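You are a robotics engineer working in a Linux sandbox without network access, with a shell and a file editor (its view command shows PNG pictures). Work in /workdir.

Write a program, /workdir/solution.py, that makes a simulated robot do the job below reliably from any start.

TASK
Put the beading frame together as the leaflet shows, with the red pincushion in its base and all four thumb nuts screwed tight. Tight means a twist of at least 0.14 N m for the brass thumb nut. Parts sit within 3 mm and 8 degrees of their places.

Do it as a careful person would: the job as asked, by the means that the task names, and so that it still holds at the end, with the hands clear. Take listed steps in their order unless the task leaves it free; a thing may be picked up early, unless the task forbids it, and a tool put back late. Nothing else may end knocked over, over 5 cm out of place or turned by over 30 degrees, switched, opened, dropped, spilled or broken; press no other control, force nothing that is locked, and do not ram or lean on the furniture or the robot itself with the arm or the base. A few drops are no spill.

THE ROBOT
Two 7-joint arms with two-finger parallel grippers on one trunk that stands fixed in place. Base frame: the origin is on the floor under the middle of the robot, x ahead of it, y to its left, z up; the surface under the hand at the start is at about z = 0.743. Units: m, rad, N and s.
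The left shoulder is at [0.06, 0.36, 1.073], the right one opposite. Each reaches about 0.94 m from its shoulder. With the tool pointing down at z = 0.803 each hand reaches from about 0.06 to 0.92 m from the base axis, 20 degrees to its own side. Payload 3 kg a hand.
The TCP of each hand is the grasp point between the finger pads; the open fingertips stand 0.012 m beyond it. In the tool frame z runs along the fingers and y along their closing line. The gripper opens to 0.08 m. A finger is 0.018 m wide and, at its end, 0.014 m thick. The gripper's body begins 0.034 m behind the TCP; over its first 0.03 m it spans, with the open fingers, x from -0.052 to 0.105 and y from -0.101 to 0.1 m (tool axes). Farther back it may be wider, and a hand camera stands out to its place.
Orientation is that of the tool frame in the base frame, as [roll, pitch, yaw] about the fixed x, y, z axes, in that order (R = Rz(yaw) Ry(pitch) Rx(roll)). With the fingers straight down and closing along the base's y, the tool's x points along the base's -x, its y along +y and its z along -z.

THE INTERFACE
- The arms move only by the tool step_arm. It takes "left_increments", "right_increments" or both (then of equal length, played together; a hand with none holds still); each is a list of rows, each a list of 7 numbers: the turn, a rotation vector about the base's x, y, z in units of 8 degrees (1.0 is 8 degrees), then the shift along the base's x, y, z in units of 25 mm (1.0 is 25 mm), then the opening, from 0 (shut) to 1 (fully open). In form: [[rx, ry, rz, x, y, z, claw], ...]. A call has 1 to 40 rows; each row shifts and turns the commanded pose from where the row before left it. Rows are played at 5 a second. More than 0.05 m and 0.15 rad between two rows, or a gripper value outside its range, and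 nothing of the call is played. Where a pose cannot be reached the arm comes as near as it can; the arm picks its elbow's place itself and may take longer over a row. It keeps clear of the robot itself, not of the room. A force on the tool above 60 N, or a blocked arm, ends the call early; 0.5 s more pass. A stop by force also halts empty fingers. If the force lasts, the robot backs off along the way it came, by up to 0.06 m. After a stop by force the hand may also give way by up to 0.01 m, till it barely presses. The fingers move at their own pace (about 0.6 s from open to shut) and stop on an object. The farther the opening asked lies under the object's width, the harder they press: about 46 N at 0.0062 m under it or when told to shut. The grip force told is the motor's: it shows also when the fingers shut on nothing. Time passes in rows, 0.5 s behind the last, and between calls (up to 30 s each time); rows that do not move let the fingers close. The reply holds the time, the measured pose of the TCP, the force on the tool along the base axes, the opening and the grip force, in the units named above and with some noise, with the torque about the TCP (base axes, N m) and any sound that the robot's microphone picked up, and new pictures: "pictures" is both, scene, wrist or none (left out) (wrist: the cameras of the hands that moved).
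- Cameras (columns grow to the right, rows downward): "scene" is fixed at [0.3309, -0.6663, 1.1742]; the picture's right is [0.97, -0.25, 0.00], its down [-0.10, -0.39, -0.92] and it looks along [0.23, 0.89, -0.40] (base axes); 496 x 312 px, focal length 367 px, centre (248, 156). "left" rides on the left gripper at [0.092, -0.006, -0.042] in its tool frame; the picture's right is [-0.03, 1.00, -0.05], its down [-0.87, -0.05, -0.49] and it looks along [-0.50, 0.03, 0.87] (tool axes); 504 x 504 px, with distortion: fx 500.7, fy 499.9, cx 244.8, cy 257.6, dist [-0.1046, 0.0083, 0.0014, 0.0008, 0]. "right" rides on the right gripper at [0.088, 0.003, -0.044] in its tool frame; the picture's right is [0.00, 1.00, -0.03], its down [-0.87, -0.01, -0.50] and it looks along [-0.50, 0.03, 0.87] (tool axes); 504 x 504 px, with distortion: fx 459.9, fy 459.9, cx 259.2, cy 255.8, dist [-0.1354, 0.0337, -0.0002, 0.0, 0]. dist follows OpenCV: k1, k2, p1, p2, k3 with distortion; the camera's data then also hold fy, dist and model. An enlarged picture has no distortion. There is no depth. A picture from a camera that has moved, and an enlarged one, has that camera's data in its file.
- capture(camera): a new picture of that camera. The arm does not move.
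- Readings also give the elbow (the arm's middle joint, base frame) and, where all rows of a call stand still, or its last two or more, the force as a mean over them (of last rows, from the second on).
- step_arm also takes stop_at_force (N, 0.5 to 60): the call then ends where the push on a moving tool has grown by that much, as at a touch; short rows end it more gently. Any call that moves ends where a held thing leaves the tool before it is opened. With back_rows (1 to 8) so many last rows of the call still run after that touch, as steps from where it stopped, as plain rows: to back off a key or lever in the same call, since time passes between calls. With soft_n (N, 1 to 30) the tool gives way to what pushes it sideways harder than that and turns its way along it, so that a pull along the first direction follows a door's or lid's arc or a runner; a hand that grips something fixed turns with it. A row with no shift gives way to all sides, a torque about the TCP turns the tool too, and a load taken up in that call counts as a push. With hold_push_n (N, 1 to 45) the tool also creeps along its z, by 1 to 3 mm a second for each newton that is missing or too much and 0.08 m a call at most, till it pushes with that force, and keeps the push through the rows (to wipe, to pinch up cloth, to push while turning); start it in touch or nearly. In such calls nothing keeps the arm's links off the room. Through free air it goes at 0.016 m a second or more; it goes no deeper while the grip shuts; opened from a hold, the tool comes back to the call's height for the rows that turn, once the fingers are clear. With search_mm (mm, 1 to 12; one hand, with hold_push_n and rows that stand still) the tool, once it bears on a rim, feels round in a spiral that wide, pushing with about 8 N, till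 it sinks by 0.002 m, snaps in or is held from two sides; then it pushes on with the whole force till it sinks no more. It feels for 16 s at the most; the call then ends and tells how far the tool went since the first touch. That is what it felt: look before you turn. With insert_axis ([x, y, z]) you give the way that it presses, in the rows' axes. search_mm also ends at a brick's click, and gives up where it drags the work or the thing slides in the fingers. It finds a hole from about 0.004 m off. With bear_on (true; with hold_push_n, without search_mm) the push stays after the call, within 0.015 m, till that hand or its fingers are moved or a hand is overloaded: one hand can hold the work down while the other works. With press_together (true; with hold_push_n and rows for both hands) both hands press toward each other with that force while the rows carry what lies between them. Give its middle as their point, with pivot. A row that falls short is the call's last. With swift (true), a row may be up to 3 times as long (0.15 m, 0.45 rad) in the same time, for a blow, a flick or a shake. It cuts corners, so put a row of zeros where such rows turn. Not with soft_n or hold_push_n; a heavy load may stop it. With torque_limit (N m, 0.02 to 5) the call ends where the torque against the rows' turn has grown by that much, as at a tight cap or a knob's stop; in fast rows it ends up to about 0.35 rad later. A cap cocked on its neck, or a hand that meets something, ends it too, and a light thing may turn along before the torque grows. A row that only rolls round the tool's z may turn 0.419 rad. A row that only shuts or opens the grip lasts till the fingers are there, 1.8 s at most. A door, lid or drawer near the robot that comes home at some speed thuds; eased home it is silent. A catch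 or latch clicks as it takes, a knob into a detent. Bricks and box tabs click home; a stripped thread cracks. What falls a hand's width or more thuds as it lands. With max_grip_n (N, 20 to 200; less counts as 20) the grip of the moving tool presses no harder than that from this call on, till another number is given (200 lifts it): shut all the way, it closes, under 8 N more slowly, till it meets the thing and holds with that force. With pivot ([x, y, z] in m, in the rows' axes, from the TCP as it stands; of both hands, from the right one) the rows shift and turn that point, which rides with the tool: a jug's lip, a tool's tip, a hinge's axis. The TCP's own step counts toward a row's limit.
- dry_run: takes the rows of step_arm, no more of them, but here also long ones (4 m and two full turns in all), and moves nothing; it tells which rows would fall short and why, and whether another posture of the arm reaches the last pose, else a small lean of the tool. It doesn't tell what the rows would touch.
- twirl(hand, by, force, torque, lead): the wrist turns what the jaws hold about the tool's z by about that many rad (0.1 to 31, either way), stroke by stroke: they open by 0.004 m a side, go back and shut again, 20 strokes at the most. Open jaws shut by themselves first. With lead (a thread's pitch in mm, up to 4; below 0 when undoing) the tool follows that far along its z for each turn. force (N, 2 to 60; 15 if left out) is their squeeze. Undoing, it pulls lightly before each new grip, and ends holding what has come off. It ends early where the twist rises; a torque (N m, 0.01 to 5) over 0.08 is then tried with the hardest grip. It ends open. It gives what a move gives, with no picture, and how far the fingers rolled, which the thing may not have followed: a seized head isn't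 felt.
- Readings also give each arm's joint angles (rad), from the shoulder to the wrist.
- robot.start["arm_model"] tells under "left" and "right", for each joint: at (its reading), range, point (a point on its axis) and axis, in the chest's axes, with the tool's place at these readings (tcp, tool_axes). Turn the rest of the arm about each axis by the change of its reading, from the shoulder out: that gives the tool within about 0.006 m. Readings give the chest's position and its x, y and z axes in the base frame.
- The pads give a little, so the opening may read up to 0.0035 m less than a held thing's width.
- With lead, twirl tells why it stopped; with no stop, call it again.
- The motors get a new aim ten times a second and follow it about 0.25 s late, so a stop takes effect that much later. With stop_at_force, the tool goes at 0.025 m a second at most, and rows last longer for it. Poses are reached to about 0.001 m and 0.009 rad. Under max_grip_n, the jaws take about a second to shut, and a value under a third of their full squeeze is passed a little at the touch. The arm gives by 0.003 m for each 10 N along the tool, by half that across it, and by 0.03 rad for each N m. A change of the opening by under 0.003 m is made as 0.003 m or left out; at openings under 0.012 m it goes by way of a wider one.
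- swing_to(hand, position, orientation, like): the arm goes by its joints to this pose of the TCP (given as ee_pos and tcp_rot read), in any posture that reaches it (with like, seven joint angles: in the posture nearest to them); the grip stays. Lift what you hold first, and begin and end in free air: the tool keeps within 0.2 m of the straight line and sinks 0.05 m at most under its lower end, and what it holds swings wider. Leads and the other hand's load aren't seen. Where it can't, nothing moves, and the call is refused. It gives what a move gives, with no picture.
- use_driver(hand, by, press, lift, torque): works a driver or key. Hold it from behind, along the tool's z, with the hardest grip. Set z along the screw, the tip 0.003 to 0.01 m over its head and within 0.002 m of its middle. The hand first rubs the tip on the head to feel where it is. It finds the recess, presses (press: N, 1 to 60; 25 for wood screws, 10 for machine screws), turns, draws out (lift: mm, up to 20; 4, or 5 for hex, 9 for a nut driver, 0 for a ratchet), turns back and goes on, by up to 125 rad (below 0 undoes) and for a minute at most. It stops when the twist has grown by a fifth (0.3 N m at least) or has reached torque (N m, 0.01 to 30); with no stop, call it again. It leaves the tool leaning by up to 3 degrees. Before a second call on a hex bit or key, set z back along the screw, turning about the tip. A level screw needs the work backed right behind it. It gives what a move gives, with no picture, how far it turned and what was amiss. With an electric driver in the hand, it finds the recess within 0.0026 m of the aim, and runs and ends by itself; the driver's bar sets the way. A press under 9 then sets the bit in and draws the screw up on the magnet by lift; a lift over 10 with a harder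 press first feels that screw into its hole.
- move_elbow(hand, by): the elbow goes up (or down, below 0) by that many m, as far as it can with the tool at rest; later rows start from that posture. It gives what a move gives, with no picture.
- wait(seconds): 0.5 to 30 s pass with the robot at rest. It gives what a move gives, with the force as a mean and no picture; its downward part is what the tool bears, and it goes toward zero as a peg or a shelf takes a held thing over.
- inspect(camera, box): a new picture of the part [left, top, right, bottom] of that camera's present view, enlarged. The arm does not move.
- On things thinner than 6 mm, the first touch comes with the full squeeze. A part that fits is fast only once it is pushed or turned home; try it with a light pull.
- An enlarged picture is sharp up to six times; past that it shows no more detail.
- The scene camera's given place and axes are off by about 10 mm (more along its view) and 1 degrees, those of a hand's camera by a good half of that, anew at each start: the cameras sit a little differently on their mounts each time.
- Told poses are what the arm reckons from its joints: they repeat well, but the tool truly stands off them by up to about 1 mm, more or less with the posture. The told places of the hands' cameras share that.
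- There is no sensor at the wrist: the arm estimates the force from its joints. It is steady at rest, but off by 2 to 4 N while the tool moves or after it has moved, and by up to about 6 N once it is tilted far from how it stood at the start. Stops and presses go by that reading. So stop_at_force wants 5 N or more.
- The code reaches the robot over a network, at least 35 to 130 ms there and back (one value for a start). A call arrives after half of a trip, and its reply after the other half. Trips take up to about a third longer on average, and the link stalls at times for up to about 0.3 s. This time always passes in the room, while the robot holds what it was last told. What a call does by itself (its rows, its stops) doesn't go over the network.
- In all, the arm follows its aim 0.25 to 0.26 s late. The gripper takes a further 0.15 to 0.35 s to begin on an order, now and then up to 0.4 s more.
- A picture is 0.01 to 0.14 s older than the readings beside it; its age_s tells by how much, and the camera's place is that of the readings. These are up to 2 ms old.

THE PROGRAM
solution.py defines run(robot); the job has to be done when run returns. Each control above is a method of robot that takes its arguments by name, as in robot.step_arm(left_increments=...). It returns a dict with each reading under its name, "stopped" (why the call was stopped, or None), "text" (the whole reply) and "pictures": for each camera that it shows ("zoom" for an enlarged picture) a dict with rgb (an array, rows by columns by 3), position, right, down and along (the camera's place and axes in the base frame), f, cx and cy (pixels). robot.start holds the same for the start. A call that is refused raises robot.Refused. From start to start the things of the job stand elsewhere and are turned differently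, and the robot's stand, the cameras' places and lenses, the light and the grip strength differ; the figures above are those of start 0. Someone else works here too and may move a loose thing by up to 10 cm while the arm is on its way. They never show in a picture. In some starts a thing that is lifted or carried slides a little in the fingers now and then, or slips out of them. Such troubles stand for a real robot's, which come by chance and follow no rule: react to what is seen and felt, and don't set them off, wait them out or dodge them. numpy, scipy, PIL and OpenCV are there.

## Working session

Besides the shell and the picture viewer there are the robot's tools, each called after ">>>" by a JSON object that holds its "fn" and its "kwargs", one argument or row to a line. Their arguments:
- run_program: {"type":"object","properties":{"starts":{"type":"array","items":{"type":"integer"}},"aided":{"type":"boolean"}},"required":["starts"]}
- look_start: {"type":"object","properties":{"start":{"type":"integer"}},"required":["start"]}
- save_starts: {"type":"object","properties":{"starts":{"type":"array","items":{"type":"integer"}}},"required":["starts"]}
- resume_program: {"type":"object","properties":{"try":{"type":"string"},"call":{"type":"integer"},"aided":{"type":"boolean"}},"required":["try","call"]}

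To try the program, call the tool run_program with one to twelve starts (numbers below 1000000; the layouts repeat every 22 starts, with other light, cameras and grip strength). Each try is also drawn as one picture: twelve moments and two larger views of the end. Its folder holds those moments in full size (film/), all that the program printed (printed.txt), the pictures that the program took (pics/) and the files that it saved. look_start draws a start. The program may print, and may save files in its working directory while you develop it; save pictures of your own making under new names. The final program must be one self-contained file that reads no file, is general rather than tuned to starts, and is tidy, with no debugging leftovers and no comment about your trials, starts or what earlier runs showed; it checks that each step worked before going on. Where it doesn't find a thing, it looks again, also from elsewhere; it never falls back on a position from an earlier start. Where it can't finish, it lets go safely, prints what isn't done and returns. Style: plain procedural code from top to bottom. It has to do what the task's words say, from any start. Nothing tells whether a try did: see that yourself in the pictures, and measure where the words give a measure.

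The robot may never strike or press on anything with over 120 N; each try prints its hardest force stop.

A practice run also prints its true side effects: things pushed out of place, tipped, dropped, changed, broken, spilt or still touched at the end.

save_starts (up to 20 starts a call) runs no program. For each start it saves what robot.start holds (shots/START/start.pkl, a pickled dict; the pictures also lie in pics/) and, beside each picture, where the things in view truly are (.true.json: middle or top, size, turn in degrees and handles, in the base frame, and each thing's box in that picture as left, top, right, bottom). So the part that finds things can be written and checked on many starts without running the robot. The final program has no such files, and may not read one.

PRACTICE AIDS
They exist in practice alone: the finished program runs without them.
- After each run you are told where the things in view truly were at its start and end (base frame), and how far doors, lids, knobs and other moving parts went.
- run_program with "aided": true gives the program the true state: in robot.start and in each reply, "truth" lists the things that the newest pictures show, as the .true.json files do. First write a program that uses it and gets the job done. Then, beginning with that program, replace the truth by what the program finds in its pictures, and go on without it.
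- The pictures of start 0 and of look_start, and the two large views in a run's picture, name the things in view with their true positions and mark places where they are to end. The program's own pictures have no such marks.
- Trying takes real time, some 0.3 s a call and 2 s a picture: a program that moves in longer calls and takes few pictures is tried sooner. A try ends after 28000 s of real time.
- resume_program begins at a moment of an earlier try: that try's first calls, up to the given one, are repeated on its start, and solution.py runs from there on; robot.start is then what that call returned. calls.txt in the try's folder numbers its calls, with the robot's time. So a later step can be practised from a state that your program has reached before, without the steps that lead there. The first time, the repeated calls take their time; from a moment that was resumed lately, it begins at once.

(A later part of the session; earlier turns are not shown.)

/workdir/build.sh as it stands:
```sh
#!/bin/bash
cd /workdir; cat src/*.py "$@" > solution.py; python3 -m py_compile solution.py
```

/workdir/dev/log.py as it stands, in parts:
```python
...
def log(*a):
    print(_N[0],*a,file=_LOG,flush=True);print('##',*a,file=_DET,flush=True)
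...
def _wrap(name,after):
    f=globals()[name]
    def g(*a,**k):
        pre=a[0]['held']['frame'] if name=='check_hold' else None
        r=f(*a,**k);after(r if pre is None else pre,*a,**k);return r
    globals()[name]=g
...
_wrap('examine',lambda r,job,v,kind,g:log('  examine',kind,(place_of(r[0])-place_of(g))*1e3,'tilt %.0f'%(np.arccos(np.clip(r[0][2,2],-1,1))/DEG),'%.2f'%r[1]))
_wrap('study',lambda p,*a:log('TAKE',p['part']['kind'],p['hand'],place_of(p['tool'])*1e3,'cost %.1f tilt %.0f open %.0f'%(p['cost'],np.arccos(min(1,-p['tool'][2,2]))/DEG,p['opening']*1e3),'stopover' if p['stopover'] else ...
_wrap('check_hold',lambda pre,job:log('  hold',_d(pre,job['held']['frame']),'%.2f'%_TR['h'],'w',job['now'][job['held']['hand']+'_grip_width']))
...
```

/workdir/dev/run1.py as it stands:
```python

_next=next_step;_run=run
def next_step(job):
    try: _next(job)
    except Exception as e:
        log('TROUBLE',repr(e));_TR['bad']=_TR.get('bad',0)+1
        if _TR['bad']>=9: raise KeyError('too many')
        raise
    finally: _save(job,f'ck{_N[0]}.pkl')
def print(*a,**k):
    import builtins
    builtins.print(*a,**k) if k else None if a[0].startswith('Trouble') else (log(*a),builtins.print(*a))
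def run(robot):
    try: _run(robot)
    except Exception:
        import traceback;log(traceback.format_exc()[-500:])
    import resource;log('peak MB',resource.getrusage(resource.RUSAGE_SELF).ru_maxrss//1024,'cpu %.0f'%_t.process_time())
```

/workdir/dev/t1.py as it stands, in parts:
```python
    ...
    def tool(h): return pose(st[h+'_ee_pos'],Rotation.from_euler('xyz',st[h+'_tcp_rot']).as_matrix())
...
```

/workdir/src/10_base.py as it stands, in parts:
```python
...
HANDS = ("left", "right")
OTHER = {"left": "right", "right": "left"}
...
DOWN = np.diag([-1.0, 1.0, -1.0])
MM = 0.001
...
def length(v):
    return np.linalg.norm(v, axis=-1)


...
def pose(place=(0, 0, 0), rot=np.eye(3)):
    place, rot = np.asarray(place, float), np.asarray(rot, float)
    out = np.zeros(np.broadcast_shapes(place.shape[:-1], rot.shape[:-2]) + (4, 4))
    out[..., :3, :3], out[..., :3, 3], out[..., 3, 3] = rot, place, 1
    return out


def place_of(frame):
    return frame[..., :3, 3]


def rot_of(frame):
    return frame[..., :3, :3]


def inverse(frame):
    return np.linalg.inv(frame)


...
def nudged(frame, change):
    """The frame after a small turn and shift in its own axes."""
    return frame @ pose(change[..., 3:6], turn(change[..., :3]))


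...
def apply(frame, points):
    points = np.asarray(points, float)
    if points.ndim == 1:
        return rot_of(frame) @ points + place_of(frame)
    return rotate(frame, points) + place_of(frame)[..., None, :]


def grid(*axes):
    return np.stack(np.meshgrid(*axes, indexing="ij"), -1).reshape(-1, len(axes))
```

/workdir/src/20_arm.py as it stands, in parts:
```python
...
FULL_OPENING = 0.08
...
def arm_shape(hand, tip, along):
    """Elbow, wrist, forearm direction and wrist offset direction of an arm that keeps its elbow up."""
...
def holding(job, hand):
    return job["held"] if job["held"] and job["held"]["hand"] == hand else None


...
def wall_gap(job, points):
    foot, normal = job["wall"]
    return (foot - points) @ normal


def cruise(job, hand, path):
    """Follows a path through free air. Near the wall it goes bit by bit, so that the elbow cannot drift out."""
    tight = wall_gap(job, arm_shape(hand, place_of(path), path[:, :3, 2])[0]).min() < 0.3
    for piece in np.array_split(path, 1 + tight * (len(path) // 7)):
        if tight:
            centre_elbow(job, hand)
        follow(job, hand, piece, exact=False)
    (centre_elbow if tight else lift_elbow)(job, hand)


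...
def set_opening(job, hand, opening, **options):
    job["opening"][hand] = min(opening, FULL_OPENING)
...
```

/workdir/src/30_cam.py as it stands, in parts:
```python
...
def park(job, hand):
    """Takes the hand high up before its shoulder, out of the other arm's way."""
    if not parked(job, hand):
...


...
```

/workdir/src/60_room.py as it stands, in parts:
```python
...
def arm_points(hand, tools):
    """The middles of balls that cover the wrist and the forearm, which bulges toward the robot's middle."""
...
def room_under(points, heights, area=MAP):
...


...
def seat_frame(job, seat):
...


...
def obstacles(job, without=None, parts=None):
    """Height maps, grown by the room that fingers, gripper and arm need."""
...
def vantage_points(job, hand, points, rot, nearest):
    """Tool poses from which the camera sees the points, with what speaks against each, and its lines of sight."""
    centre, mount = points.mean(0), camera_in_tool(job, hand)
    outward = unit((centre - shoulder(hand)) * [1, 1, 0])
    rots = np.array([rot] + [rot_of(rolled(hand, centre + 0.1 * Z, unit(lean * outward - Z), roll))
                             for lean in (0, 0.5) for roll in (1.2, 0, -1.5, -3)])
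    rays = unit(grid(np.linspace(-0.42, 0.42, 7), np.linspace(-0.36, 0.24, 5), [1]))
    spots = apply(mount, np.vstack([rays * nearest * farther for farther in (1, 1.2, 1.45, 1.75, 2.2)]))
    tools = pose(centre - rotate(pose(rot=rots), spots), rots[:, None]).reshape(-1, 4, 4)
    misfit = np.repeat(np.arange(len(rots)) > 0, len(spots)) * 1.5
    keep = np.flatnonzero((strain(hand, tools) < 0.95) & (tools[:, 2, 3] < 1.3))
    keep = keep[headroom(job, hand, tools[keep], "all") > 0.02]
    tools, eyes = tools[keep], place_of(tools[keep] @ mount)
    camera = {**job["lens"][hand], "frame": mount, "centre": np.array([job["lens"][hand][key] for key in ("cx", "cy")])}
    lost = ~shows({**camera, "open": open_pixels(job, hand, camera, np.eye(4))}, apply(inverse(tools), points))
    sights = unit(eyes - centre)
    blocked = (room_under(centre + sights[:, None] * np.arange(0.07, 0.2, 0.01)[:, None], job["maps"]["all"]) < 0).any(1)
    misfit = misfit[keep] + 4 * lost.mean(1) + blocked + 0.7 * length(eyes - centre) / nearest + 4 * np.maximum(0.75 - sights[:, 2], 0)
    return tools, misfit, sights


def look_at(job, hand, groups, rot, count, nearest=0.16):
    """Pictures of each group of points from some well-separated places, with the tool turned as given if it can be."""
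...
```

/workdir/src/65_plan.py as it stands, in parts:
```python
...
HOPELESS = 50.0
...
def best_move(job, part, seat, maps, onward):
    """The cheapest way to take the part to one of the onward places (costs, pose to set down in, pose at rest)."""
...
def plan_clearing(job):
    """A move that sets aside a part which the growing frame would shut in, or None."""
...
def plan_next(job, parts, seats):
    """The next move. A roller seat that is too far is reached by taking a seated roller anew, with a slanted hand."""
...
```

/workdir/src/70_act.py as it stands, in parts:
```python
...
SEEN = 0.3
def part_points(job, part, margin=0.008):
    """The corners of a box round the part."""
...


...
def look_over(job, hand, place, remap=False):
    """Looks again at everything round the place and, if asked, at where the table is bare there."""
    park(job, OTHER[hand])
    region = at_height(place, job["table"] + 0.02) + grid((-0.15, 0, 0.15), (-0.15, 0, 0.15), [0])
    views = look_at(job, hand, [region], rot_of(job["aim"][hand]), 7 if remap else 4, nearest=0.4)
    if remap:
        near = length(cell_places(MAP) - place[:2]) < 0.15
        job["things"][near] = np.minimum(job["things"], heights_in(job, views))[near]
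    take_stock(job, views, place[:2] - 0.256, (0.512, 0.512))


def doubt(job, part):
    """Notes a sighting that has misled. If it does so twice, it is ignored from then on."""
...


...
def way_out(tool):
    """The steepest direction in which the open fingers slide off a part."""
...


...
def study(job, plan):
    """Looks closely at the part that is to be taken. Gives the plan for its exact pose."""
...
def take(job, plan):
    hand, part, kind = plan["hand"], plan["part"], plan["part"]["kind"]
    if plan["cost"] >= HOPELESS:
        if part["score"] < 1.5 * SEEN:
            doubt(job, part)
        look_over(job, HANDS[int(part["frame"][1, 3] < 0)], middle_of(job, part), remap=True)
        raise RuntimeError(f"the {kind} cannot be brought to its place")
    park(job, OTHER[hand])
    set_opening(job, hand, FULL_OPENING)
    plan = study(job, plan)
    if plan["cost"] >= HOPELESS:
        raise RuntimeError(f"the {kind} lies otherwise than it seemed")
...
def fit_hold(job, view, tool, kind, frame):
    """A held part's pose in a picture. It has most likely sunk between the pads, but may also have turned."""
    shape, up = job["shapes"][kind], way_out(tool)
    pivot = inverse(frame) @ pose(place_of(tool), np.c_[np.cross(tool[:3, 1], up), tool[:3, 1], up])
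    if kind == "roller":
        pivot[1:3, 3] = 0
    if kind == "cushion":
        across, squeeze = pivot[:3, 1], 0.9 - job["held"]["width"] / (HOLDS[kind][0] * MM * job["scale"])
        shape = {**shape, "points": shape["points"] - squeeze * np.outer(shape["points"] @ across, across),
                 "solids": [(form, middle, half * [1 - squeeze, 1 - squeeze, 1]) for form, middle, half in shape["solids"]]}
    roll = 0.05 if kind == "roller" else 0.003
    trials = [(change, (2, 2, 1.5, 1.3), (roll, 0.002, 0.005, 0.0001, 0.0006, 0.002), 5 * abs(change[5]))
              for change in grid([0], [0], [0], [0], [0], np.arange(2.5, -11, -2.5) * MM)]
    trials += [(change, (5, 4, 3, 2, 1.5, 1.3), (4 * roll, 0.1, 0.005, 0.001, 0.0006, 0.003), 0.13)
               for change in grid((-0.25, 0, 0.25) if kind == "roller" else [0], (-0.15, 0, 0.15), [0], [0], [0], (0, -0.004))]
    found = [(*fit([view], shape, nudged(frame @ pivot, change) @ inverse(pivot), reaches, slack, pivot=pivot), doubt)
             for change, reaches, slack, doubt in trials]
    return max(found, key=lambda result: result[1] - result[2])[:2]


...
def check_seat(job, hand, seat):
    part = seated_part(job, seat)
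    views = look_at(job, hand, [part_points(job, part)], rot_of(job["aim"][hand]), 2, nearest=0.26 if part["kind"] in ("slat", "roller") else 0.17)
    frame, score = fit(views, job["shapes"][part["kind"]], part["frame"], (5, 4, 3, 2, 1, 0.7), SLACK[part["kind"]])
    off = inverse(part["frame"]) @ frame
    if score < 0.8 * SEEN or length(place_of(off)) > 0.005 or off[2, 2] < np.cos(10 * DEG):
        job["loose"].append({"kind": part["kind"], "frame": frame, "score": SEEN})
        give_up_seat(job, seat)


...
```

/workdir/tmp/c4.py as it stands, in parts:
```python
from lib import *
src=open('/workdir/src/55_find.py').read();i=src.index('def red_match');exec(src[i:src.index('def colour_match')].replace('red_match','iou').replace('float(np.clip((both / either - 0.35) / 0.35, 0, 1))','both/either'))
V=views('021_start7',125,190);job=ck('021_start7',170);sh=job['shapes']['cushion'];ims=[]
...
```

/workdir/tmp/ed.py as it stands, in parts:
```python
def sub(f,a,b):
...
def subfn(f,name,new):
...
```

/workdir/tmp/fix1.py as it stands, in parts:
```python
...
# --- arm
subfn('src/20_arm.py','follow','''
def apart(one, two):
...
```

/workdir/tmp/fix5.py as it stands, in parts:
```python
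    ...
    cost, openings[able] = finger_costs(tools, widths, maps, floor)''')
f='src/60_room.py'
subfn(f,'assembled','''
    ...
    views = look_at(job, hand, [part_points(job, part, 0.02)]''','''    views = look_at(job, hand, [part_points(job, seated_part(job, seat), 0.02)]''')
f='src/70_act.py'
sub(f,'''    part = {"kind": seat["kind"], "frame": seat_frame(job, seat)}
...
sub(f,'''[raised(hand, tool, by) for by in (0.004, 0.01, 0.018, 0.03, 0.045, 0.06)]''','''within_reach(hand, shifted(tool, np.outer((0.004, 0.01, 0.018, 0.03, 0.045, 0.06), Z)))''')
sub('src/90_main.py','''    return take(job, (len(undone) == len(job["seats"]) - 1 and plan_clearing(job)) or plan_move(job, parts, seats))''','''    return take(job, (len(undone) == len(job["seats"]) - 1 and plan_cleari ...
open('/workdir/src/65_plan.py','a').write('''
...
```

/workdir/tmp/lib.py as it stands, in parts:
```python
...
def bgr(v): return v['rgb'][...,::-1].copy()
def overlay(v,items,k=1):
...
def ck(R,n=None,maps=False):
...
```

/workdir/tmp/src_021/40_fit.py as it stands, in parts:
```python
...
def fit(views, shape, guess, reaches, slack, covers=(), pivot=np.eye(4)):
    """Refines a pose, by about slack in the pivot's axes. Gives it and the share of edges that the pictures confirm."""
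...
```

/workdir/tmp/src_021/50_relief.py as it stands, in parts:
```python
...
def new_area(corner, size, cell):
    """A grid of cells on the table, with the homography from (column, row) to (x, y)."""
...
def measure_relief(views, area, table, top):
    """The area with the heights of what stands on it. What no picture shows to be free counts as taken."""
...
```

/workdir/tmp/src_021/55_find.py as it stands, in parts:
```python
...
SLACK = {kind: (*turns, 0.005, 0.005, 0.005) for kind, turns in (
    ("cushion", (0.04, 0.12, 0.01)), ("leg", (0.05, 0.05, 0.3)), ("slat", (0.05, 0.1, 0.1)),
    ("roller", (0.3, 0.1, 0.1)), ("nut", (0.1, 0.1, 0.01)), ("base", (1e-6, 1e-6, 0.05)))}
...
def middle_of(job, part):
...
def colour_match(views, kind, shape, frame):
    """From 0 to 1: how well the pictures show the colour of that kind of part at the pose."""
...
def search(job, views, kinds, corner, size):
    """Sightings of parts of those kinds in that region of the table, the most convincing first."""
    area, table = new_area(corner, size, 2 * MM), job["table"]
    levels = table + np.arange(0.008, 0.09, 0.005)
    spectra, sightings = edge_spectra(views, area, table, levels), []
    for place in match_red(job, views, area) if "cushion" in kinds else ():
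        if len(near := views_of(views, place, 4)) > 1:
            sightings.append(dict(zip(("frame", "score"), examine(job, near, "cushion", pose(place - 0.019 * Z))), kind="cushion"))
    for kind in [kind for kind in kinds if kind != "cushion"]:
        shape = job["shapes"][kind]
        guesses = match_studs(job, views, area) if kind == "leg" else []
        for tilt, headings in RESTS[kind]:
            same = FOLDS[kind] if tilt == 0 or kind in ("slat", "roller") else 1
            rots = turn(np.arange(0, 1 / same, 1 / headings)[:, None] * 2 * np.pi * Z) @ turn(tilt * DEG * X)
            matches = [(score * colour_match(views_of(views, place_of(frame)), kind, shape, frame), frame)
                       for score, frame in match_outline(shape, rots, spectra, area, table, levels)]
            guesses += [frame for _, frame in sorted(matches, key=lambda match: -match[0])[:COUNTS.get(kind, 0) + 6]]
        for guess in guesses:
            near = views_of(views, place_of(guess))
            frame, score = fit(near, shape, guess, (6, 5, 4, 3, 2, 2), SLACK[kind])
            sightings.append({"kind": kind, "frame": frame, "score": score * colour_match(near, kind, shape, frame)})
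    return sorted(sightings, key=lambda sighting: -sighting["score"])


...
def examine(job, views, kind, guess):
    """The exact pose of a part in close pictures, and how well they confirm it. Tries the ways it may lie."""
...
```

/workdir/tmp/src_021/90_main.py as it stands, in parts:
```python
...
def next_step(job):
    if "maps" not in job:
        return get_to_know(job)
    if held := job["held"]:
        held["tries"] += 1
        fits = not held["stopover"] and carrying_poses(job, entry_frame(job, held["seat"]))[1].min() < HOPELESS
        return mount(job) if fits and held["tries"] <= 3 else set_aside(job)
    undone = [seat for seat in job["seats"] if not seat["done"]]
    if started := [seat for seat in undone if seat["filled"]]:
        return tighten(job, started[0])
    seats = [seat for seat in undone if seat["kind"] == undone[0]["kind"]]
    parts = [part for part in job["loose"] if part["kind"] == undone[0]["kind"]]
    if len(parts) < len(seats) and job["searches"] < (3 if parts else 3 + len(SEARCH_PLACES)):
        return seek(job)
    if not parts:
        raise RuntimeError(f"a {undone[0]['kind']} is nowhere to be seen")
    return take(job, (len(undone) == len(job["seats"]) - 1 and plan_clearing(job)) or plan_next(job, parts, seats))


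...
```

View /workdir/tmp/p5.png

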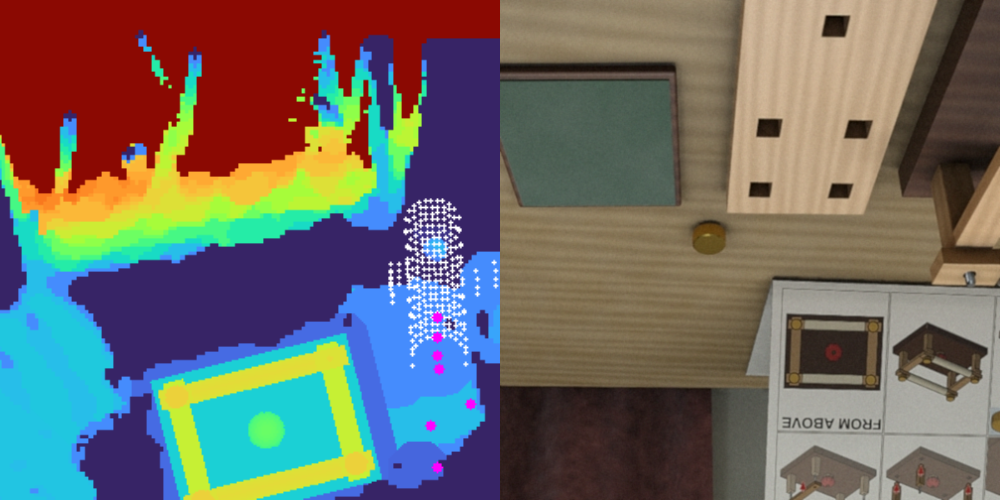

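```bash
cd /workdir/tmp && python3 - <<'EOF'
from ed import *
F='src/70_act.py'
subfn(F,'study','''def study(job, hand, part, rot):
    """Finds a part's exact pose in close pictures. Gives the height maps for grasping it."""
    kind = part["kind"]
    views = look_at(job, hand, [part_points(job, part, 0.03 if kind == "nut" else 0.012)], rot, 3,
                    nearest=0.26 if kind in ("slat", "roller") else 0.18)
    frame, score = examine(job, views, kind, part["frame"])
    if score < SEEN + 0.1 * (kind in ("slat", "roller")):
        doubt(job, part)
        look_over(job, hand, middle_of(job, part))
        raise RuntimeError(f"the {kind} is not where it was seen")
    part.update(frame=frame, studied=True)
    job["maps"], maps = obstacles(job), obstacles(job, part)
    if kind == "nut" or kind in ("leg", "cushion") and frame[2, 2] < 0.9:
        maps["close"] = measure_relief(views, new_area(middle_of(job, part)[:2] - 0.06, (0.12, 0.12), 1.5 * MM), job["table"], 0.045)
    return maps


def reconsider(job, part):
    """Looks closely at a part for which no grasp was found or, if that did not help, at what stands round it."""
    hand = HANDS[int(part["frame"][1, 3] < 0)]
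    park(job, OTHER[hand])
    if not part.get("studied"):
        study(job, hand, part, DOWN)
        return
    if part["score"] < 1.5 * SEEN:
        doubt(job, part)
    look_over(job, hand, middle_of(job, part), remap=True)
    raise RuntimeError(f"the {part['kind']} cannot be brought to its place")
''')
s=open('/workdir/'+F).read()
a=s.index('    if plan["cost"] >= HOPELESS:\n        if part["score"]');b=s.index('    if plan["cost"] >= HOPELESS:\n        raise RuntimeError(f"the {kind} lies')
s=s[:a]+'''    park(job, OTHER[hand])
    set_opening(job, hand, FULL_OPENING)
    onward = [(costs + HOPELESS * (np.array(HANDS) != hand)[:, None], *poses) for costs, *poses in plan["onward"]]
    plan = best_move(job, part, plan["seat"], study(job, hand, part, rot_of(plan["tool"])), onward)
'''+s[b:]
open('/workdir/'+F,'w').write(s)
sub('src/90_main.py','''    return take(job, (len(undone) == len(job["seats"]) - 1 and plan_clearing(job)) or plan_next(job, parts, seats))
''','''    plan = len(undone) == len(job["seats"]) - 1 and plan_clearing(job) or plan_next(job, parts, seats)
    return take(job, plan) if plan["cost"] < HOPELESS else reconsider(job, plan["part"])
''')
sub('src/55_find.py','''            sightings.append({"kind": kind, "frame": frame, "score": score * colour_match(near, kind, shape, frame)})
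''','''            likelihood = 0.88 if kind == "nut" and frame[2, 2] < 0.95 else 1.0
            sightings.append({"kind": kind, "frame": frame, "score": likelihood * score * colour_match(near, kind, shape, frame)})
''')
s=open('/workdir/dev/log.py').read()
s=s.replace("_wrap('study',lambda p,*a:log('TAKE'","_wrap('study',lambda *a:_TR.update(st=1))\n_wrap('plan_move',lambda *a:0)\n_wrap('reconsider',lambda *a:(_TR.pop('st',0),log('reconsidered')))\n_wrap('best_move',lambda p,*a:_TR.pop('st',0) and log('TAKE'")
open('/workdir/dev/log.py','w').write(s)
EOF
./lg.sh 026_start13 170 560 150 | grep -v -E "examine cushion"
```

```text
174 examine leg [0.7 0.3 -0.9] tilt 0 0.64
174 TAKE leg right [608.3 -275.6 802.7] cost 0.7 tilt 7 open 33 
183 TROUBLE ('the leg left the fingers')
195 stock [642.6 -28.4 757.1] 0.9310 [l70 l69 l43 l34 s71 s68 r75 r69 n74 n72 n72 n66]
205 examine leg [-0.1 -0.4 -0.1] tilt 0 0.61
205 TAKE leg right [660.3 -271.9 802.9] cost 0.6 tilt 0 open 33 
217 hold [0. -0.1 -0.7] [0. 0. -0.] 0.77 w 0.0177
227 seat [737.7 -78.6 757.3] [0.5 0.1 0.2] [-0. -0. -0.] 0.41 0.74 tilt 0
232 hold [-0. 0. 0.] [0. -0. 0.] 0.79 w 0.0177
234 lower [0.1 -0. 0.2] [-0.1 0. -0.2]
243 sits [0.7 0.4 -0.3] [0. 0. -1.4] 0.60
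253 examine leg [1.9 -7.7 0.5] tilt 8 0.51
253 TAKE leg right [602.8 -217.2 803.6] cost 0.6 tilt 8 open 33 
263 hold [0.5 0.2 -3.2] [-0. -0. 0.] 0.39 w 0.0186
272 seat [655.6 78.4 756.5] [0.3 0.3 -0.6] [-0. -0. 0.] 0.28 0.75 tilt 0
277 hold [0. 0. 0.5] [0. 0. 0.] 0.43 w 0.0186
280 ! the right tool went since the first touch: [0.0059, -0.0101, -0.0076]
280 ! stopped in row 4 (right hand): it sank and bears again, or is held from two sides; the commanded pose is now the measured one
280 lower [6. -9.8 1.4] [1.5 1.2 1.8]
289 sits [2.1 -3. -0.5] [0. 0.1 1.8] 0.53
299 examine leg [-0.1 -0. -0.2] tilt 0 0.53
299 TAKE leg right [655.4 -219.4 802.8] cost 0.6 tilt 0 open 33 
308 hold [-0. 0.5 -0.5] [-0. -0. 0.] 0.74 w 0.0177
316 seat [635.5 -138.5 757.3] [5.7 -3.7 0.2] [-0. -0. 0.] 0.36 0.67 tilt 0
321 hold [-0. 0.4 -0.3] [-0. -0. 0.] 0.69 w 0.0177
328 lower [0.5 0.1 -0.] [-0.2 -0. -0.1]
337 TROUBLE ('the leg does not sit in its place')
347 examine leg [4.5 -0.9 -6.4] tilt 0 0.54
347 TAKE leg right [636. -138.6 808.5] cost 0.6 tilt 0 open 33 
359 hold [-0. 0.2 -0.] [-0. -0. 0.] 0.75 w 0.0177
372 ! heard: thud
372 ! stopped in row 9 (right hand): the held thing left the tool; the commanded pose is now the measured one
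372 TROUBLE ('the leg left the fingers')
399 stock [647.1 -32.3 757.1] 0.9310 [l61 l34 s71 s68 r75 r69 n74 n72 n72 n66]
416 examine leg [-0.5 0.8 -0.9] tilt 90 0.61
416 TAKE leg right [587. 95.2 751.1] cost 8.4 tilt 7 open 24 stopover
425 hold [-0. 0.3 -0.3] [0. -0. 0.1] 0.59 w 0.0177
428 hold [-0.1 -0.3 -0.5] [-0. -0. -0.] 0.56 w 0.0177
442 examine leg [0.8 -0.3 -0.7] tilt 90 0.50
442 TAKE leg right [389.8 220.2 747.2] cost 3.8 tilt 37 open 33 
452 hold [-1.6 0.2 2.1] [-0. -0. 0.] 0.76 w 0.0186
459 seat [636. -138.5 756.4] [-0.3 0.4 -0.7] [-0. -0. -0.] 0.60 0.71 tilt 52
465 hold [0.3 -0. 0.2] [0. 0. -0.] 0.84 w 0.0186
490 ! the right tool went since the first touch: [-0.002, 0.0032, -0.014]
490 ! stopped in row 4 (right hand): it sank and bears again, or is held from two sides; the commanded pose is now the measured one
490 lower [-1.8 3.4 -0.2] [0.1 0.3 0.2]
499 sits [-0.8 0.9 -0.4] [-0.1 -0. 0.5] 0.58
526 stock [647.1 -32.3 757.1] 0.9310 [l68 s71 s68 r75 r69 n74 n74 n72 n66]
526 TROUBLE ('the leg cannot be brought to its place')
543 examine leg [0.5 -0.7 1.4] tilt 90 0.53
543 TAKE leg left [573.9 -241.1 767.4] cost 4.4 tilt 38 open 33 
556 hold [-0.4 0.1 -0.5] [0. -0. 0.] 0.74 w 0.0186
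```

```bash
cd /workdir/tmp && cat > h1.py <<'EOF'
from lib import *
R='026_start13';job=ck(R,263,True);V=views(R,244,263);print(list(V));v=V[263];h=job['held']
sh=job['shapes']['leg'];f0=v['tool']@v['held']['frame'];f1=v['tool']@h['frame']
print([(t['centre'],t['yaw'],t['tilt']) for t in V[253]['truth'] if 'frame leg' in t['name']],[(t['centre'],t['yaw'],t['tilt']) for t in v['truth'] if 'frame leg' in t['name']]);print(apply(f1,.036*job['scale']*Z),f1[:3,2])
n=list(V)
ims=[bgr(V[n[0]]),bgr(V[n[2]]),bgr(V[n[3]]),overlay(v,[(sh,f1)])]
cv2.imwrite('p5.png',np.hstack([cv2.resize(i,(330,330)) for i in ims]))
EOF
python3 h1.py
```

```text
[247, 250, 253, 257, 263]
[([0.655, -0.22, 0.786], 2.0, 0), ([0.738, -0.078, 0.791], -63.0, 0), ([0.603, -0.22, 0.787], 95.0, 8), ([0.595, -0.244, 0.796], 95.0, 28)] [([0.655, -0.22, 0.786], 3.0, 0), ([0.738, -0.078, 0.791], -63.0, 0), ([0.602, -0.212, 0.847], 96.0, 17), ([0.576, -0.255, 0.761], 8.0, 90)]
[ 0.603 -0.219  0.849] [-0.012  0.141  0.99 ]
```

View /workdir/tmp/p5.png

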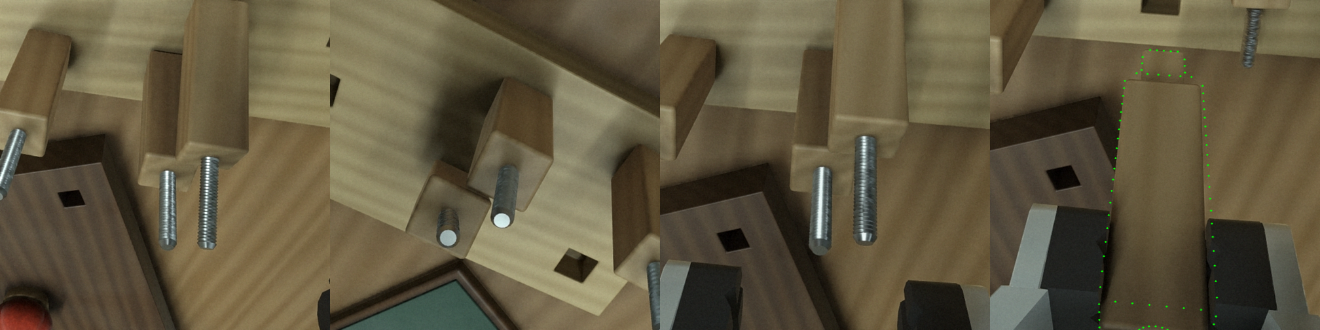

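```bash
cd /workdir/tmp && cat > h2.py <<'EOF'
from lib import *
R='026_start13';job=ck(R,263,True);V=views(R,263,277);sh=job['shapes']['leg']
for n in(263,277):
    v=V[n];tool=v['tool'];frame=tool@V[263]['held']['frame'];up=way_out(tool)
    pivot = inverse(frame) @ pose(place_of(tool), np.c_[np.cross(tool[:3, 1], up), tool[:3, 1], up])
    print([(t['centre'],t['yaw'],t['tilt']) for t in v['truth'] if 'frame leg' in t['name'] and t['centre'][2]>.81],tool[:3,1])
    F=[(*fit([v],sh,nudged(frame@pivot,c)@inverse(pivot),(5,4,3,2,1.5,1.3),(.012,.1,.005,.002,.0006,.003),pivot=pivot),c) for c in grid([0],np.arange(-3,4)*.15,[0],(-.006,0,.006),[0],(0,-.004))]
    for f,s,c in sorted(F,key=lambda x:-x[1])[:4]: print('%.2f'%s,c[[1,3,5]],apply(f,.036*job['scale']*Z),f[:3,2])
EOF
python3 h2.py; cd ../runs; for k in leg slat roller nut cushion; do echo $k $(cat 022_*/log.txt 026_*/log.txt | awk -v k=$k '$2=="TAKE"{c=$3} $2=="hold" && c==k {print $(NF-2)}' | sort -n | awk '{a[NR]=$1} END{for(i=1;i<=10;i++) printf "%s ",a[i]; print "... med",a[int(NR/2)],"n",NR}'); done
```

```text
[([0.602, -0.212, 0.847], 96.0, 17)] [-0.993 -0.121  0.006]
0.59 [0.    0.006 0.   ] [ 0.602 -0.214  0.847] [-0.021  0.224  0.974]
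0.56 [0.15  0.006 0.   ] [ 0.602 -0.215  0.847] [-0.027  0.271  0.962]
0.44 [ 0.     0.006 -0.004] [ 0.602 -0.215  0.842] [-0.018  0.2    0.98 ]
0.42 [-0.15   0.006  0.   ] [ 0.602 -0.212  0.846] [-0.     0.028  1.   ]
[([0.652, 0.084, 0.83], 118.0, 9)] [-0.885 -0.466  0.004]
0.50 [0.    0.006 0.   ] [0.653 0.083 0.827] [-0.03   0.068  0.997]
0.44 [0. 0. 0.] [0.655 0.079 0.827] [ 0.013 -0.014  1.   ]
0.41 [ 0.     0.006 -0.004] [0.653 0.083 0.823] [-0.006  0.019  1.   ]
0.39 [-0.15  0.    0.  ] [0.654 0.081 0.827] [ 0.051 -0.089  0.995]
leg 0.39 0.42 0.43 0.47 0.50 0.51 0.53 0.54 0.56 0.58 ... med 0.73 n 130
slat 0.68 0.69 0.72 0.75 0.75 0.77 0.77 0.78 0.78 0.79 ... med 0.85 n 53
roller 0.59 0.59 0.62 0.65 0.72 0.73 0.74 0.78 0.78 0.78 ... med 0.84 n 54
nut 0.49 0.57 0.57 0.60 0.64 0.66 0.68 0.69 0.69 0.69 ... med 0.78 n 107
cushion 0.29 0.29 0.31 0.33 0.33 0.34 0.34 0.34 0.36 0.37 ... med 0.45 n 30
```

```bash
cd /workdir/tmp && python3 - <<'EOF'
from ed import *
F='src/70_act.py'
sub(F,'''    trials += [(change, (5, 4, 3, 2, 1.5, 1.3), (4 * roll, 0.1, 0.005, 0.001, 0.0006, 0.003), 0.13)
               for change in grid((-0.25, 0, 0.25) if kind == "roller" else [0], (-0.15, 0, 0.15), [0], [0], [0], (0, -0.004))]
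''','''    rolls, sideways = ((-0.25, 0, 0.25), [0]) if kind == "roller" else ([0], (-0.006, 0, 0.006))
    trials += [(change, (5, 4, 3, 2, 1.5, 1.3), (4 * roll, 0.1, 0.005, 0.0015, 0.0006, 0.003), 0.13 + 4 * abs(change[3]))
               for change in grid(rolls, (-0.15, 0, 0.15), [0], sideways, [0], (0, -0.004))]
''')
sub(F,'''    off = inverse(part["frame"]) @ frame
''','''    if length(place_of(frame - part["frame"])[:2]) > 0.0035:
        look_over(job, hand, place_of(job["base"]))
        frame, score = fit(views, job["shapes"][part["kind"]], seat_frame(job, seat), (5, 4, 3, 2, 1, 0.7), SLACK[part["kind"]])
    off = inverse(seat_frame(job, seat)) @ frame
''')
F='src/60_room.py'
sub(F,'''    return tools, misfit, sights
''','''    if holding(job, hand) and job["held"]["kind"] == "nut":
        # A nut that fell inside the frame would be out of the fingers' reach.
        misfit += 1.5 * np.all(abs(apply(inverse(job["base"]), place_of(tools))[:, :2]) < (0.1, 0.07), axis=1)
    return tools, misfit, sights
''')
sub('src/20_arm.py','''    """Follows a path through free air. Near the wall it goes bit by bit, so that the elbow cannot drift out."""
    tight = wall_gap(job, arm_shape(hand, place_of(path), path[:, :3, 2])[0]).min() < 0.3
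''','''    """Follows a path through free air. Where the arm has little room it goes bit by bit, so that the elbow cannot drift out."""
    tight = wall_gap(job, arm_shape(hand, place_of(path), path[:, :3, 2])[0]).min() < 0.3
    tight |= "maps" in job and room_under(arm_points(hand, path)[:, 5:], job["maps"]["arm"]).min() < 0.07
''')
EOF
cd ../runs; grep -H "left the fingers" */log.txt | sed 's/.log.txt:/ /;s/TROUBLE.*the \([a-z]*\) left.*/\1/' | while read R n k; do echo $R $n $k $(grep -E "^[0-9]+ " $R/detail.txt | awk -v n=$n '$1<=n && /max_grip_n/ {t=$2;m=$1} $1==n {print n-m,"calls", $2-t,"s"}'); done
```

```text
013_start5 115 cushion 4 calls 5.6 s
017_start9 266 leg 1 calls 1.8 s
022_start10 726 nut 5 calls 8 s
022_start7 305 leg 5 calls 5.9 s
026_start13 183 leg 1 calls 1.8 s
026_start13 372 leg 16 calls 17.6 s
```

```bash
cd /workdir && ./build.sh dev/log.py dev/run1.py && python3 -m pyflakes solution.py 2>&1 | head; rm -rf runs/017_*/views.seq runs/021_*/views.seq runs/0{17,21,22}_*/pics; cp -r src tmp/src_028
```

```text
python3.13: No module named pyflakes
```

>>> {"fn": "run_program", "kwargs": {
  "starts": [7,20,16,4,12,17,19,8],
  "aided": true
}}

```text
start 7: the program ran to its end; ended at 3322 s after 2162 calls; force stops 0; side effects: none; picture: runs/029_start7/film.png
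truly, at the start (base frame, m): red pincushion middle [0.832, -0.317, 0.76], turned 168.0 degrees; frame leg middle [0.832, -0.167, 0.792], turned -105.0 degrees; frame leg middle [0.815, -0.219, 0.792], turned -122.0 degrees; frame leg middle [0.78, -0.151, 0.792], turned 73.0 degrees; frame leg middle [0.763, -0.203, 0.792], turned 73.0 degrees; side slat middle [0.799, 0.225, 0.761], turned 73.0 degrees; taped roller middle [0.838, 0.305, 0.767], turned 166.0 degrees; side slat middle [0.829, 0.261, 0.761], turned -109.0 degrees; taped roller middle [0.841, 0.365, 0.767], turned 168.0 degrees; brass thumb nut middle [0.662, -0.058, 0.743], turned 91.0 degrees; brass thumb nut middle [0.678, -0.366, 0.747], turned -86.0 degrees; brass thumb nut middle [0.889, -0.201, 0.743], turned -15.0 degrees; brass thumb nut middle [0.639, -0.274, 0.743], turned 101.0 degrees; glue bottle middle [0.569, 0.159, 0.824], turned 32.0 degrees; spray bottle middle [0.59, 0.308, 0.871], turned -145.0 degrees; purple flower trim middle [0.709, -0.438, 0.758], turned -47.0 degrees
truly, at the end (base frame, m): red pincushion middle [0.823, 0.022, 0.77], turned -115.0 degrees; frame leg middle [0.862, -0.083, 0.798], turned 166.0 degrees; frame leg middle [0.739, -0.052, 0.798], turned -107.0 degrees; frame leg middle [0.907, 0.096, 0.798], turned -17.0 degrees; frame leg middle [0.785, 0.127, 0.798], turned 166.0 degrees; side slat middle [0.801, -0.068, 0.825], turned 76.0 degrees; taped roller middle [0.885, 0.007, 0.836], turned 76.0 degrees; side slat middle [0.846, 0.112, 0.825], turned -104.0 degrees; taped roller middle [0.762, 0.038, 0.836], turned -104.0 degrees; brass thumb nut middle [0.785, 0.127, 0.848], turned -106.0 degrees; brass thumb nut middle [0.739, -0.052, 0.848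], turned 152.0 degrees; brass thumb nut middle [0.862, -0.083, 0.848], turned 136.0 degrees; brass thumb nut middle [0.907, 0.096, 0.848], turned -81.0 degrees
The frame is together and its four nuts are tight.

start 20: the program ran to its end; ended at 2178 s after 1299 calls; force stops 0; side effects: none; picture: runs/029_start20/film.png
truly, at the start (base frame, m): red pincushion middle [0.549, -0.186, 0.771], turned 36.0 degrees; frame leg middle [0.81, -0.046, 0.804], turned -86.0 degrees; frame leg middle [0.824, -0.1, 0.804], turned -167.0 degrees; frame leg middle [0.756, -0.06, 0.804], turned -171.0 degrees; frame leg middle [0.77, -0.114, 0.804], turned -168.0 degrees; side slat middle [0.772, 0.316, 0.771], turned 123.0 degrees; taped roller middle [0.673, 0.387, 0.777], turned -134.0 degrees; side slat middle [0.734, 0.363, 0.771], turned 120.0 degrees; taped roller middle [0.651, 0.433, 0.777], turned 42.0 degrees; brass thumb nut middle [0.867, -0.307, 0.754], turned -38.0 degrees; brass thumb nut middle [0.802, -0.188, 0.763], turned 162.0 degrees; brass thumb nut middle [0.901, -0.114, 0.754], turned 142.0 degrees; brass thumb nut middle [0.632, -0.095, 0.754], turned -42.0 degrees; beading frame base middle [0.683, 0.089, 0.76], turned -76.0 degrees; spray bottle middle [0.461, 0.495, 0.882], turned -23.0 degrees; bar board middle [0.705, 0.374, 0.756], turned -48.0 degrees
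truly, at the end (base frame, m): red pincushion middle [0.683, 0.089, 0.782], turned 38.0 degrees; frame leg middle [0.597, 0.165, 0.81], turned -80.0 degrees; frame leg middle [0.769, 0.012, 0.81], turned -170.0 degrees; frame leg middle [0.723, 0.197, 0.81], turned 100.0 degrees; frame leg middle [0.643, -0.019, 0.81], turned -170.0 degrees; side slat middle [0.661, 0.182, 0.838], turned 104.0 degrees; taped roller middle [0.621, 0.074, 0.849], turned 104.0 degrees; side slat middle [0.706, -0.003, 0.838], turned 103.0 degrees; taped roller middle [0.746, 0.104, 0.849], turned -76.0 degrees; brass thumb nut middle [0.643, -0.019, 0.862], turned 87.0 degrees; brass thumb nut middle [0.597, 0.165, 0.862], turned -33.0 degrees; brass thumb nut middle [0.769, 0.012, 0.862], turned -86.0 degrees; brass thumb nut middle [0.723, 0.197, 0.862], turned -31.0 degrees
The frame is together and its four nuts are tight.

start 16: the program ran to its end; ended at 2240 s after 1410 calls; force stops 0; side effects: none; picture: runs/029_start16/film.png
truly, at the start (base frame, m): red pincushion middle [0.82, -0.358, 0.765], turned -165.0 degrees; frame leg middle [0.763, -0.108, 0.797], turned 66.0 degrees; frame leg middle [0.741, -0.157, 0.797], turned 55.0 degrees; frame leg middle [0.714, -0.086, 0.797], turned -18.0 degrees; frame leg middle [0.692, -0.135, 0.797], turned 66.0 degrees; side slat middle [0.672, 0.286, 0.768], turned -88.0 degrees; taped roller middle [0.686, 0.381, 0.774], turned -179.0 degrees; side slat middle [0.67, 0.333, 0.768], turned 92.0 degrees; taped roller middle [0.668, 0.427, 0.774], turned 2.0 degrees; brass thumb nut middle [0.546, -0.089, 0.749], turned 127.0 degrees; brass thumb nut middle [0.65, -0.339, 0.749], turned 23.0 degrees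; brass thumb nut middle [0.559, -0.311, 0.749], turned -26.0 degrees; brass thumb nut middle [0.758, -0.251, 0.749], turned -94.0 degrees; nut board middle [0.648, -0.237, 0.747], turned -111.0 degrees; purple flower trim middle [0.562, -0.395, 0.763], turned -66.0 degrees; beading frame base middle [0.751, 0.091, 0.755], turned -116.0 degrees
truly, at the end (base frame, m): red pincushion middle [0.776, 0.082, 0.776], turned -111.0 degrees; frame leg middle [0.665, 0.091, 0.803], turned 30.0 degrees; frame leg middle [0.727, -0.018, 0.803], turned 30.0 degrees; frame leg middle [0.824, 0.181, 0.803], turned -60.0 degrees; frame leg middle [0.886, 0.073, 0.803], turned 28.0 degrees; side slat middle [0.855, 0.127, 0.83], turned -151.0 degrees; taped roller middle [0.806, 0.027, 0.84], turned -150.0 degrees; side slat middle [0.696, 0.036, 0.83], turned 30.0 degrees; taped roller middle [0.745, 0.136, 0.84], turned 30.0 degrees; brass thumb nut middle [0.824, 0.181, 0.853], turned 81.0 degrees; brass thumb nut middle [0.727, -0.018, 0.853], turned -23.0 degrees; brass thumb nut middle [0.886, 0.073, 0.853], turned -97.0 degrees; brass thumb nut middle [0.665, 0.091, 0.853], turned -125.0 degrees
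The frame is together and its four nuts are tight.

start 4: the program ran to its end; ended at 2519 s after 1471 calls; force stops 0; side effects: none; picture: runs/029_start4/film.png
truly, at the start (base frame, m): red pincushion middle [0.529, -0.247, 0.771], turned 80.0 degrees; frame leg middle [0.75, -0.247, 0.802], turned 56.0 degrees; frame leg middle [0.721, -0.291, 0.802], turned 65.0 degrees; frame leg middle [0.706, -0.218, 0.802], turned 53.0 degrees; frame leg middle [0.677, -0.262, 0.802], turned 56.0 degrees; side slat middle [0.722, 0.164, 0.775], turned -85.0 degrees; taped roller middle [0.697, 0.252, 0.78], turned -170.0 degrees; side slat middle [0.718, 0.211, 0.775], turned 95.0 degrees; taped roller middle [0.709, 0.306, 0.78], turned 5.0 degrees; brass thumb nut middle [0.753, -0.346, 0.755], turned -127.0 degrees; brass thumb nut middle [0.837, -0.414, 0.755], turned 84.0 degrees; brass thumb nut middle [0.609, -0.307, 0.766], turned -63.0 degrees; brass thumb nut middle [0.73, -0.407, 0.755], turned 140.0 degrees; nut board middle [0.617, -0.359, 0.754], turned -112.0 degrees; purple flower trim middle [0.602, -0.494, 0.768], turned -76.0 degrees; leg block middle [0.685, -0.235, 0.758], turned -124.0 degrees
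truly, at the end (base frame, m): red pincushion middle [0.757, -0.021, 0.781], turned -89.0 degrees; frame leg middle [0.804, -0.119, 0.808], turned -99.0 degrees; frame leg middle [0.711, 0.075, 0.808], turned 81.0 degrees; frame leg middle [0.831, 0.057, 0.808], turned 77.0 degrees; frame leg middle [0.684, -0.1, 0.808], turned 81.0 degrees; side slat middle [0.743, -0.11, 0.834], turned 81.0 degrees; taped roller middle [0.698, -0.011, 0.844], turned 81.0 degrees; side slat middle [0.772, 0.066, 0.834], turned -98.0 degrees; taped roller middle [0.817, -0.031, 0.844], turned 81.0 degrees; brass thumb nut middle [0.684, -0.1, 0.856], turned -20.0 degrees; brass thumb nut middle [0.804, -0.119, 0.856], turned -168.0 degrees; brass thumb nut middle [0.831, 0.057, 0.856], turned 24.0 degrees; brass thumb nut middle [0.711, 0.075, 0.856], turned 144.0 degrees
The frame is together and its four nuts are tight.

start 12: the program ran to its end; ended at 1770 s after 1161 calls; force stops 0; side effects: none; picture: runs/029_start12/film.png
truly, at the start (base frame, m): red pincushion middle [0.574, -0.011, 0.759], turned -75.0 degrees; frame leg middle [0.774, -0.09, 0.791], turned -1.0 degrees; frame leg middle [0.781, -0.144, 0.791], turned -171.0 degrees; frame leg middle [0.72, -0.097, 0.791], turned 108.0 degrees; frame leg middle [0.727, -0.151, 0.791], turned 97.0 degrees; side slat middle [0.509, 0.242, 0.762], turned 80.0 degrees; taped roller middle [0.515, 0.346, 0.768], turned 179.0 degrees; side slat middle [0.525, 0.305, 0.762], turned 87.0 degrees; taped roller middle [0.53, 0.406, 0.768], turned -3.0 degrees; brass thumb nut middle [0.585, -0.102, 0.743], turned 109.0 degrees; brass thumb nut middle [0.606, -0.233, 0.743], turned 87.0 degrees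; brass thumb nut middle [0.867, -0.133, 0.743], turned -98.0 degrees; brass thumb nut middle [0.699, -0.316, 0.753], turned 98.0 degrees; spray bottle middle [0.566, -0.424, 0.871], turned -16.0 degrees; beading frame base middle [0.72, 0.143, 0.749], turned -100.0 degrees; bar board middle [0.526, 0.329, 0.747], turned -93.0 degrees
truly, at the end (base frame, m): red pincushion middle [0.719, 0.143, 0.77], turned -69.0 degrees; frame leg middle [0.765, 0.04, 0.797], turned -14.0 degrees; frame leg middle [0.641, 0.063, 0.797], turned 168.0 degrees; frame leg middle [0.798, 0.222, 0.797], turned 78.0 degrees; frame leg middle [0.674, 0.245, 0.797], turned -11.0 degrees; side slat middle [0.703, 0.053, 0.825], turned 79.0 degrees; taped roller middle [0.781, 0.132, 0.835], turned -100.0 degrees; side slat middle [0.736, 0.234, 0.825], turned 79.0 degrees; taped roller middle [0.658, 0.154, 0.835], turned 80.0 degrees; brass thumb nut middle [0.798, 0.222, 0.848], turned -141.0 degrees; brass thumb nut middle [0.674, 0.245, 0.848], turned 56.0 degrees; brass thumb nut middle [0.765, 0.041, 0.848], turned -64.0 degrees; brass thumb nut middle [0.641, 0.063, 0.848], turned -54.0 degrees
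The frame is together and its four nuts are tight.

start 17: the program ran to its end; ended at 5668 s after 4135 calls; force stops 0; side effects: none; picture: runs/029_start17/film.png
truly, at the start (base frame, m): 
truly, at the end (base frame, m): red pincushion middle [0.722, 0.058, 0.782], turned -137.0 degrees; frame leg middle [0.636, -0.009, 0.809], turned -17.0 degrees; frame leg middle [0.753, -0.048, 0.809], turned -18.0 degrees; frame leg middle [0.809, 0.124, 0.809], turned 162.0 degrees; side slat middle [0.75, 0.143, 0.835], turned -107.0 degrees; taped roller middle [0.718, 0.355, 0.779], turned 172.0 degrees; side slat middle [0.695, -0.028, 0.835], turned -108.0 degrees; taped roller middle [0.781, 0.038, 0.846], turned -108.0 degrees; brass thumb nut middle [0.717, -0.359, 0.756], turned -5.0 degrees; brass thumb nut middle [0.682, -0.26, 0.756], turned -119.0 degrees; brass thumb nut middle [0.784, -0.265, 0.756], turned -178.0 degrees; brass thumb nut middle [0.507, -0.119, 0.756], turned -90.0 degrees
Not done: roller, nut, nut, nut, nut.

start 19: the program ran to its end; ended at 2203 s after 1360 calls; force stops 0; side effects: none; picture: runs/029_start19/film.png
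truly, at the start (base frame, m): red pincushion middle [0.609, 0.058, 0.772], turned -71.0 degrees; frame leg middle [0.837, -0.164, 0.805], turned -22.0 degrees; frame leg middle [0.828, -0.218, 0.805], turned -113.0 degrees; frame leg middle [0.783, -0.155, 0.805], turned -18.0 degrees; frame leg middle [0.774, -0.209, 0.805], turned 84.0 degrees; side slat middle [0.678, 0.268, 0.775], turned 25.0 degrees; taped roller middle [0.765, 0.311, 0.781], turned 130.0 degrees; side slat middle [0.737, 0.271, 0.775], turned 38.0 degrees; taped roller middle [0.792, 0.341, 0.781], turned -47.0 degrees; brass thumb nut middle [0.734, -0.365, 0.756], turned 51.0 degrees; brass thumb nut middle [0.602, -0.268, 0.756], turned -34.0 degrees; brass thumb nut middle [0.647, -0.388, 0.756], turned 106.0 degrees; brass thumb nut middle [0.753, -0.312, 0.756], turned 149.0 degrees; purple flower trim middle [0.582, -0.453, 0.77], turned -71.0 degrees; nut board middle [0.671, -0.32, 0.754], turned -103.0 degrees; pink flower trim middle [0.646, -0.473, 0.77], turned -34.0 degrees
truly, at the end (base frame, m):

start 8: the program ran to its end; ended at 1938 s after 1260 calls; force stops 0; side effects: none; picture: runs/029_start8/film.png
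truly, at the start (base frame, m): red pincushion middle [0.425, -0.082, 0.771], turned -92.0 degrees; frame leg middle [0.728, -0.152, 0.802], turned 83.0 degrees; frame leg middle [0.721, -0.205, 0.802], turned 83.0 degrees; frame leg middle [0.675, -0.145, 0.802], turned 68.0 degrees; frame leg middle [0.668, -0.198, 0.802], turned 83.0 degrees; side slat middle [0.715, 0.248, 0.774], turned 73.0 degrees; taped roller middle [0.753, 0.363, 0.779], turned 161.0 degrees; side slat middle [0.744, 0.298, 0.774], turned 70.0 degrees; taped roller middle [0.789, 0.391, 0.779], turned -21.0 degrees; brass thumb nut middle [0.573, 0.078, 0.755], turned -128.0 degrees; brass thumb nut middle [0.534, -0.035, 0.755], turned 0.0 degrees; brass thumb nut middle [0.778, -0.284, 0.755], turned 0.0 degrees; brass thumb nut middle [0.508, -0.384, 0.755], turned 121.0 degrees; nut board middle [0.63, -0.322, 0.753], turned -104.0 degrees; leg block middle [0.663, -0.17, 0.758], turned -97.0 degrees; bar board middle [0.761, 0.316, 0.758], turned -111.0 degrees
truly, at the end (base frame, m): red pincushion middle [0.705, 0.047, 0.781], turned -89.0 degrees; frame leg middle [0.771, -0.042, 0.808], turned -91.0 degrees; frame leg middle [0.646, -0.046, 0.808], turned 90.0 degrees; frame leg middle [0.765, 0.139, 0.808], turned 0.0 degrees; frame leg middle [0.641, 0.135, 0.808], turned 90.0 degrees; side slat middle [0.703, 0.137, 0.835], turned 91.0 degrees; taped roller middle [0.767, 0.049, 0.845], turned 92.0 degrees; side slat middle [0.708, -0.043, 0.835], turned 92.0 degrees; taped roller middle [0.643, 0.045, 0.845], turned -88.0 degrees; brass thumb nut middle [0.771, -0.042, 0.858], turned 92.0 degrees; brass thumb nut middle [0.765, 0.139, 0.858], turned 169.0 degrees; brass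 thumb nut middle [0.646, -0.046, 0.858], turned -118.0 degrees; brass thumb nut middle [0.641, 0.135, 0.858], turned -93.0 degrees
The frame is together and its four nuts are tight.
```

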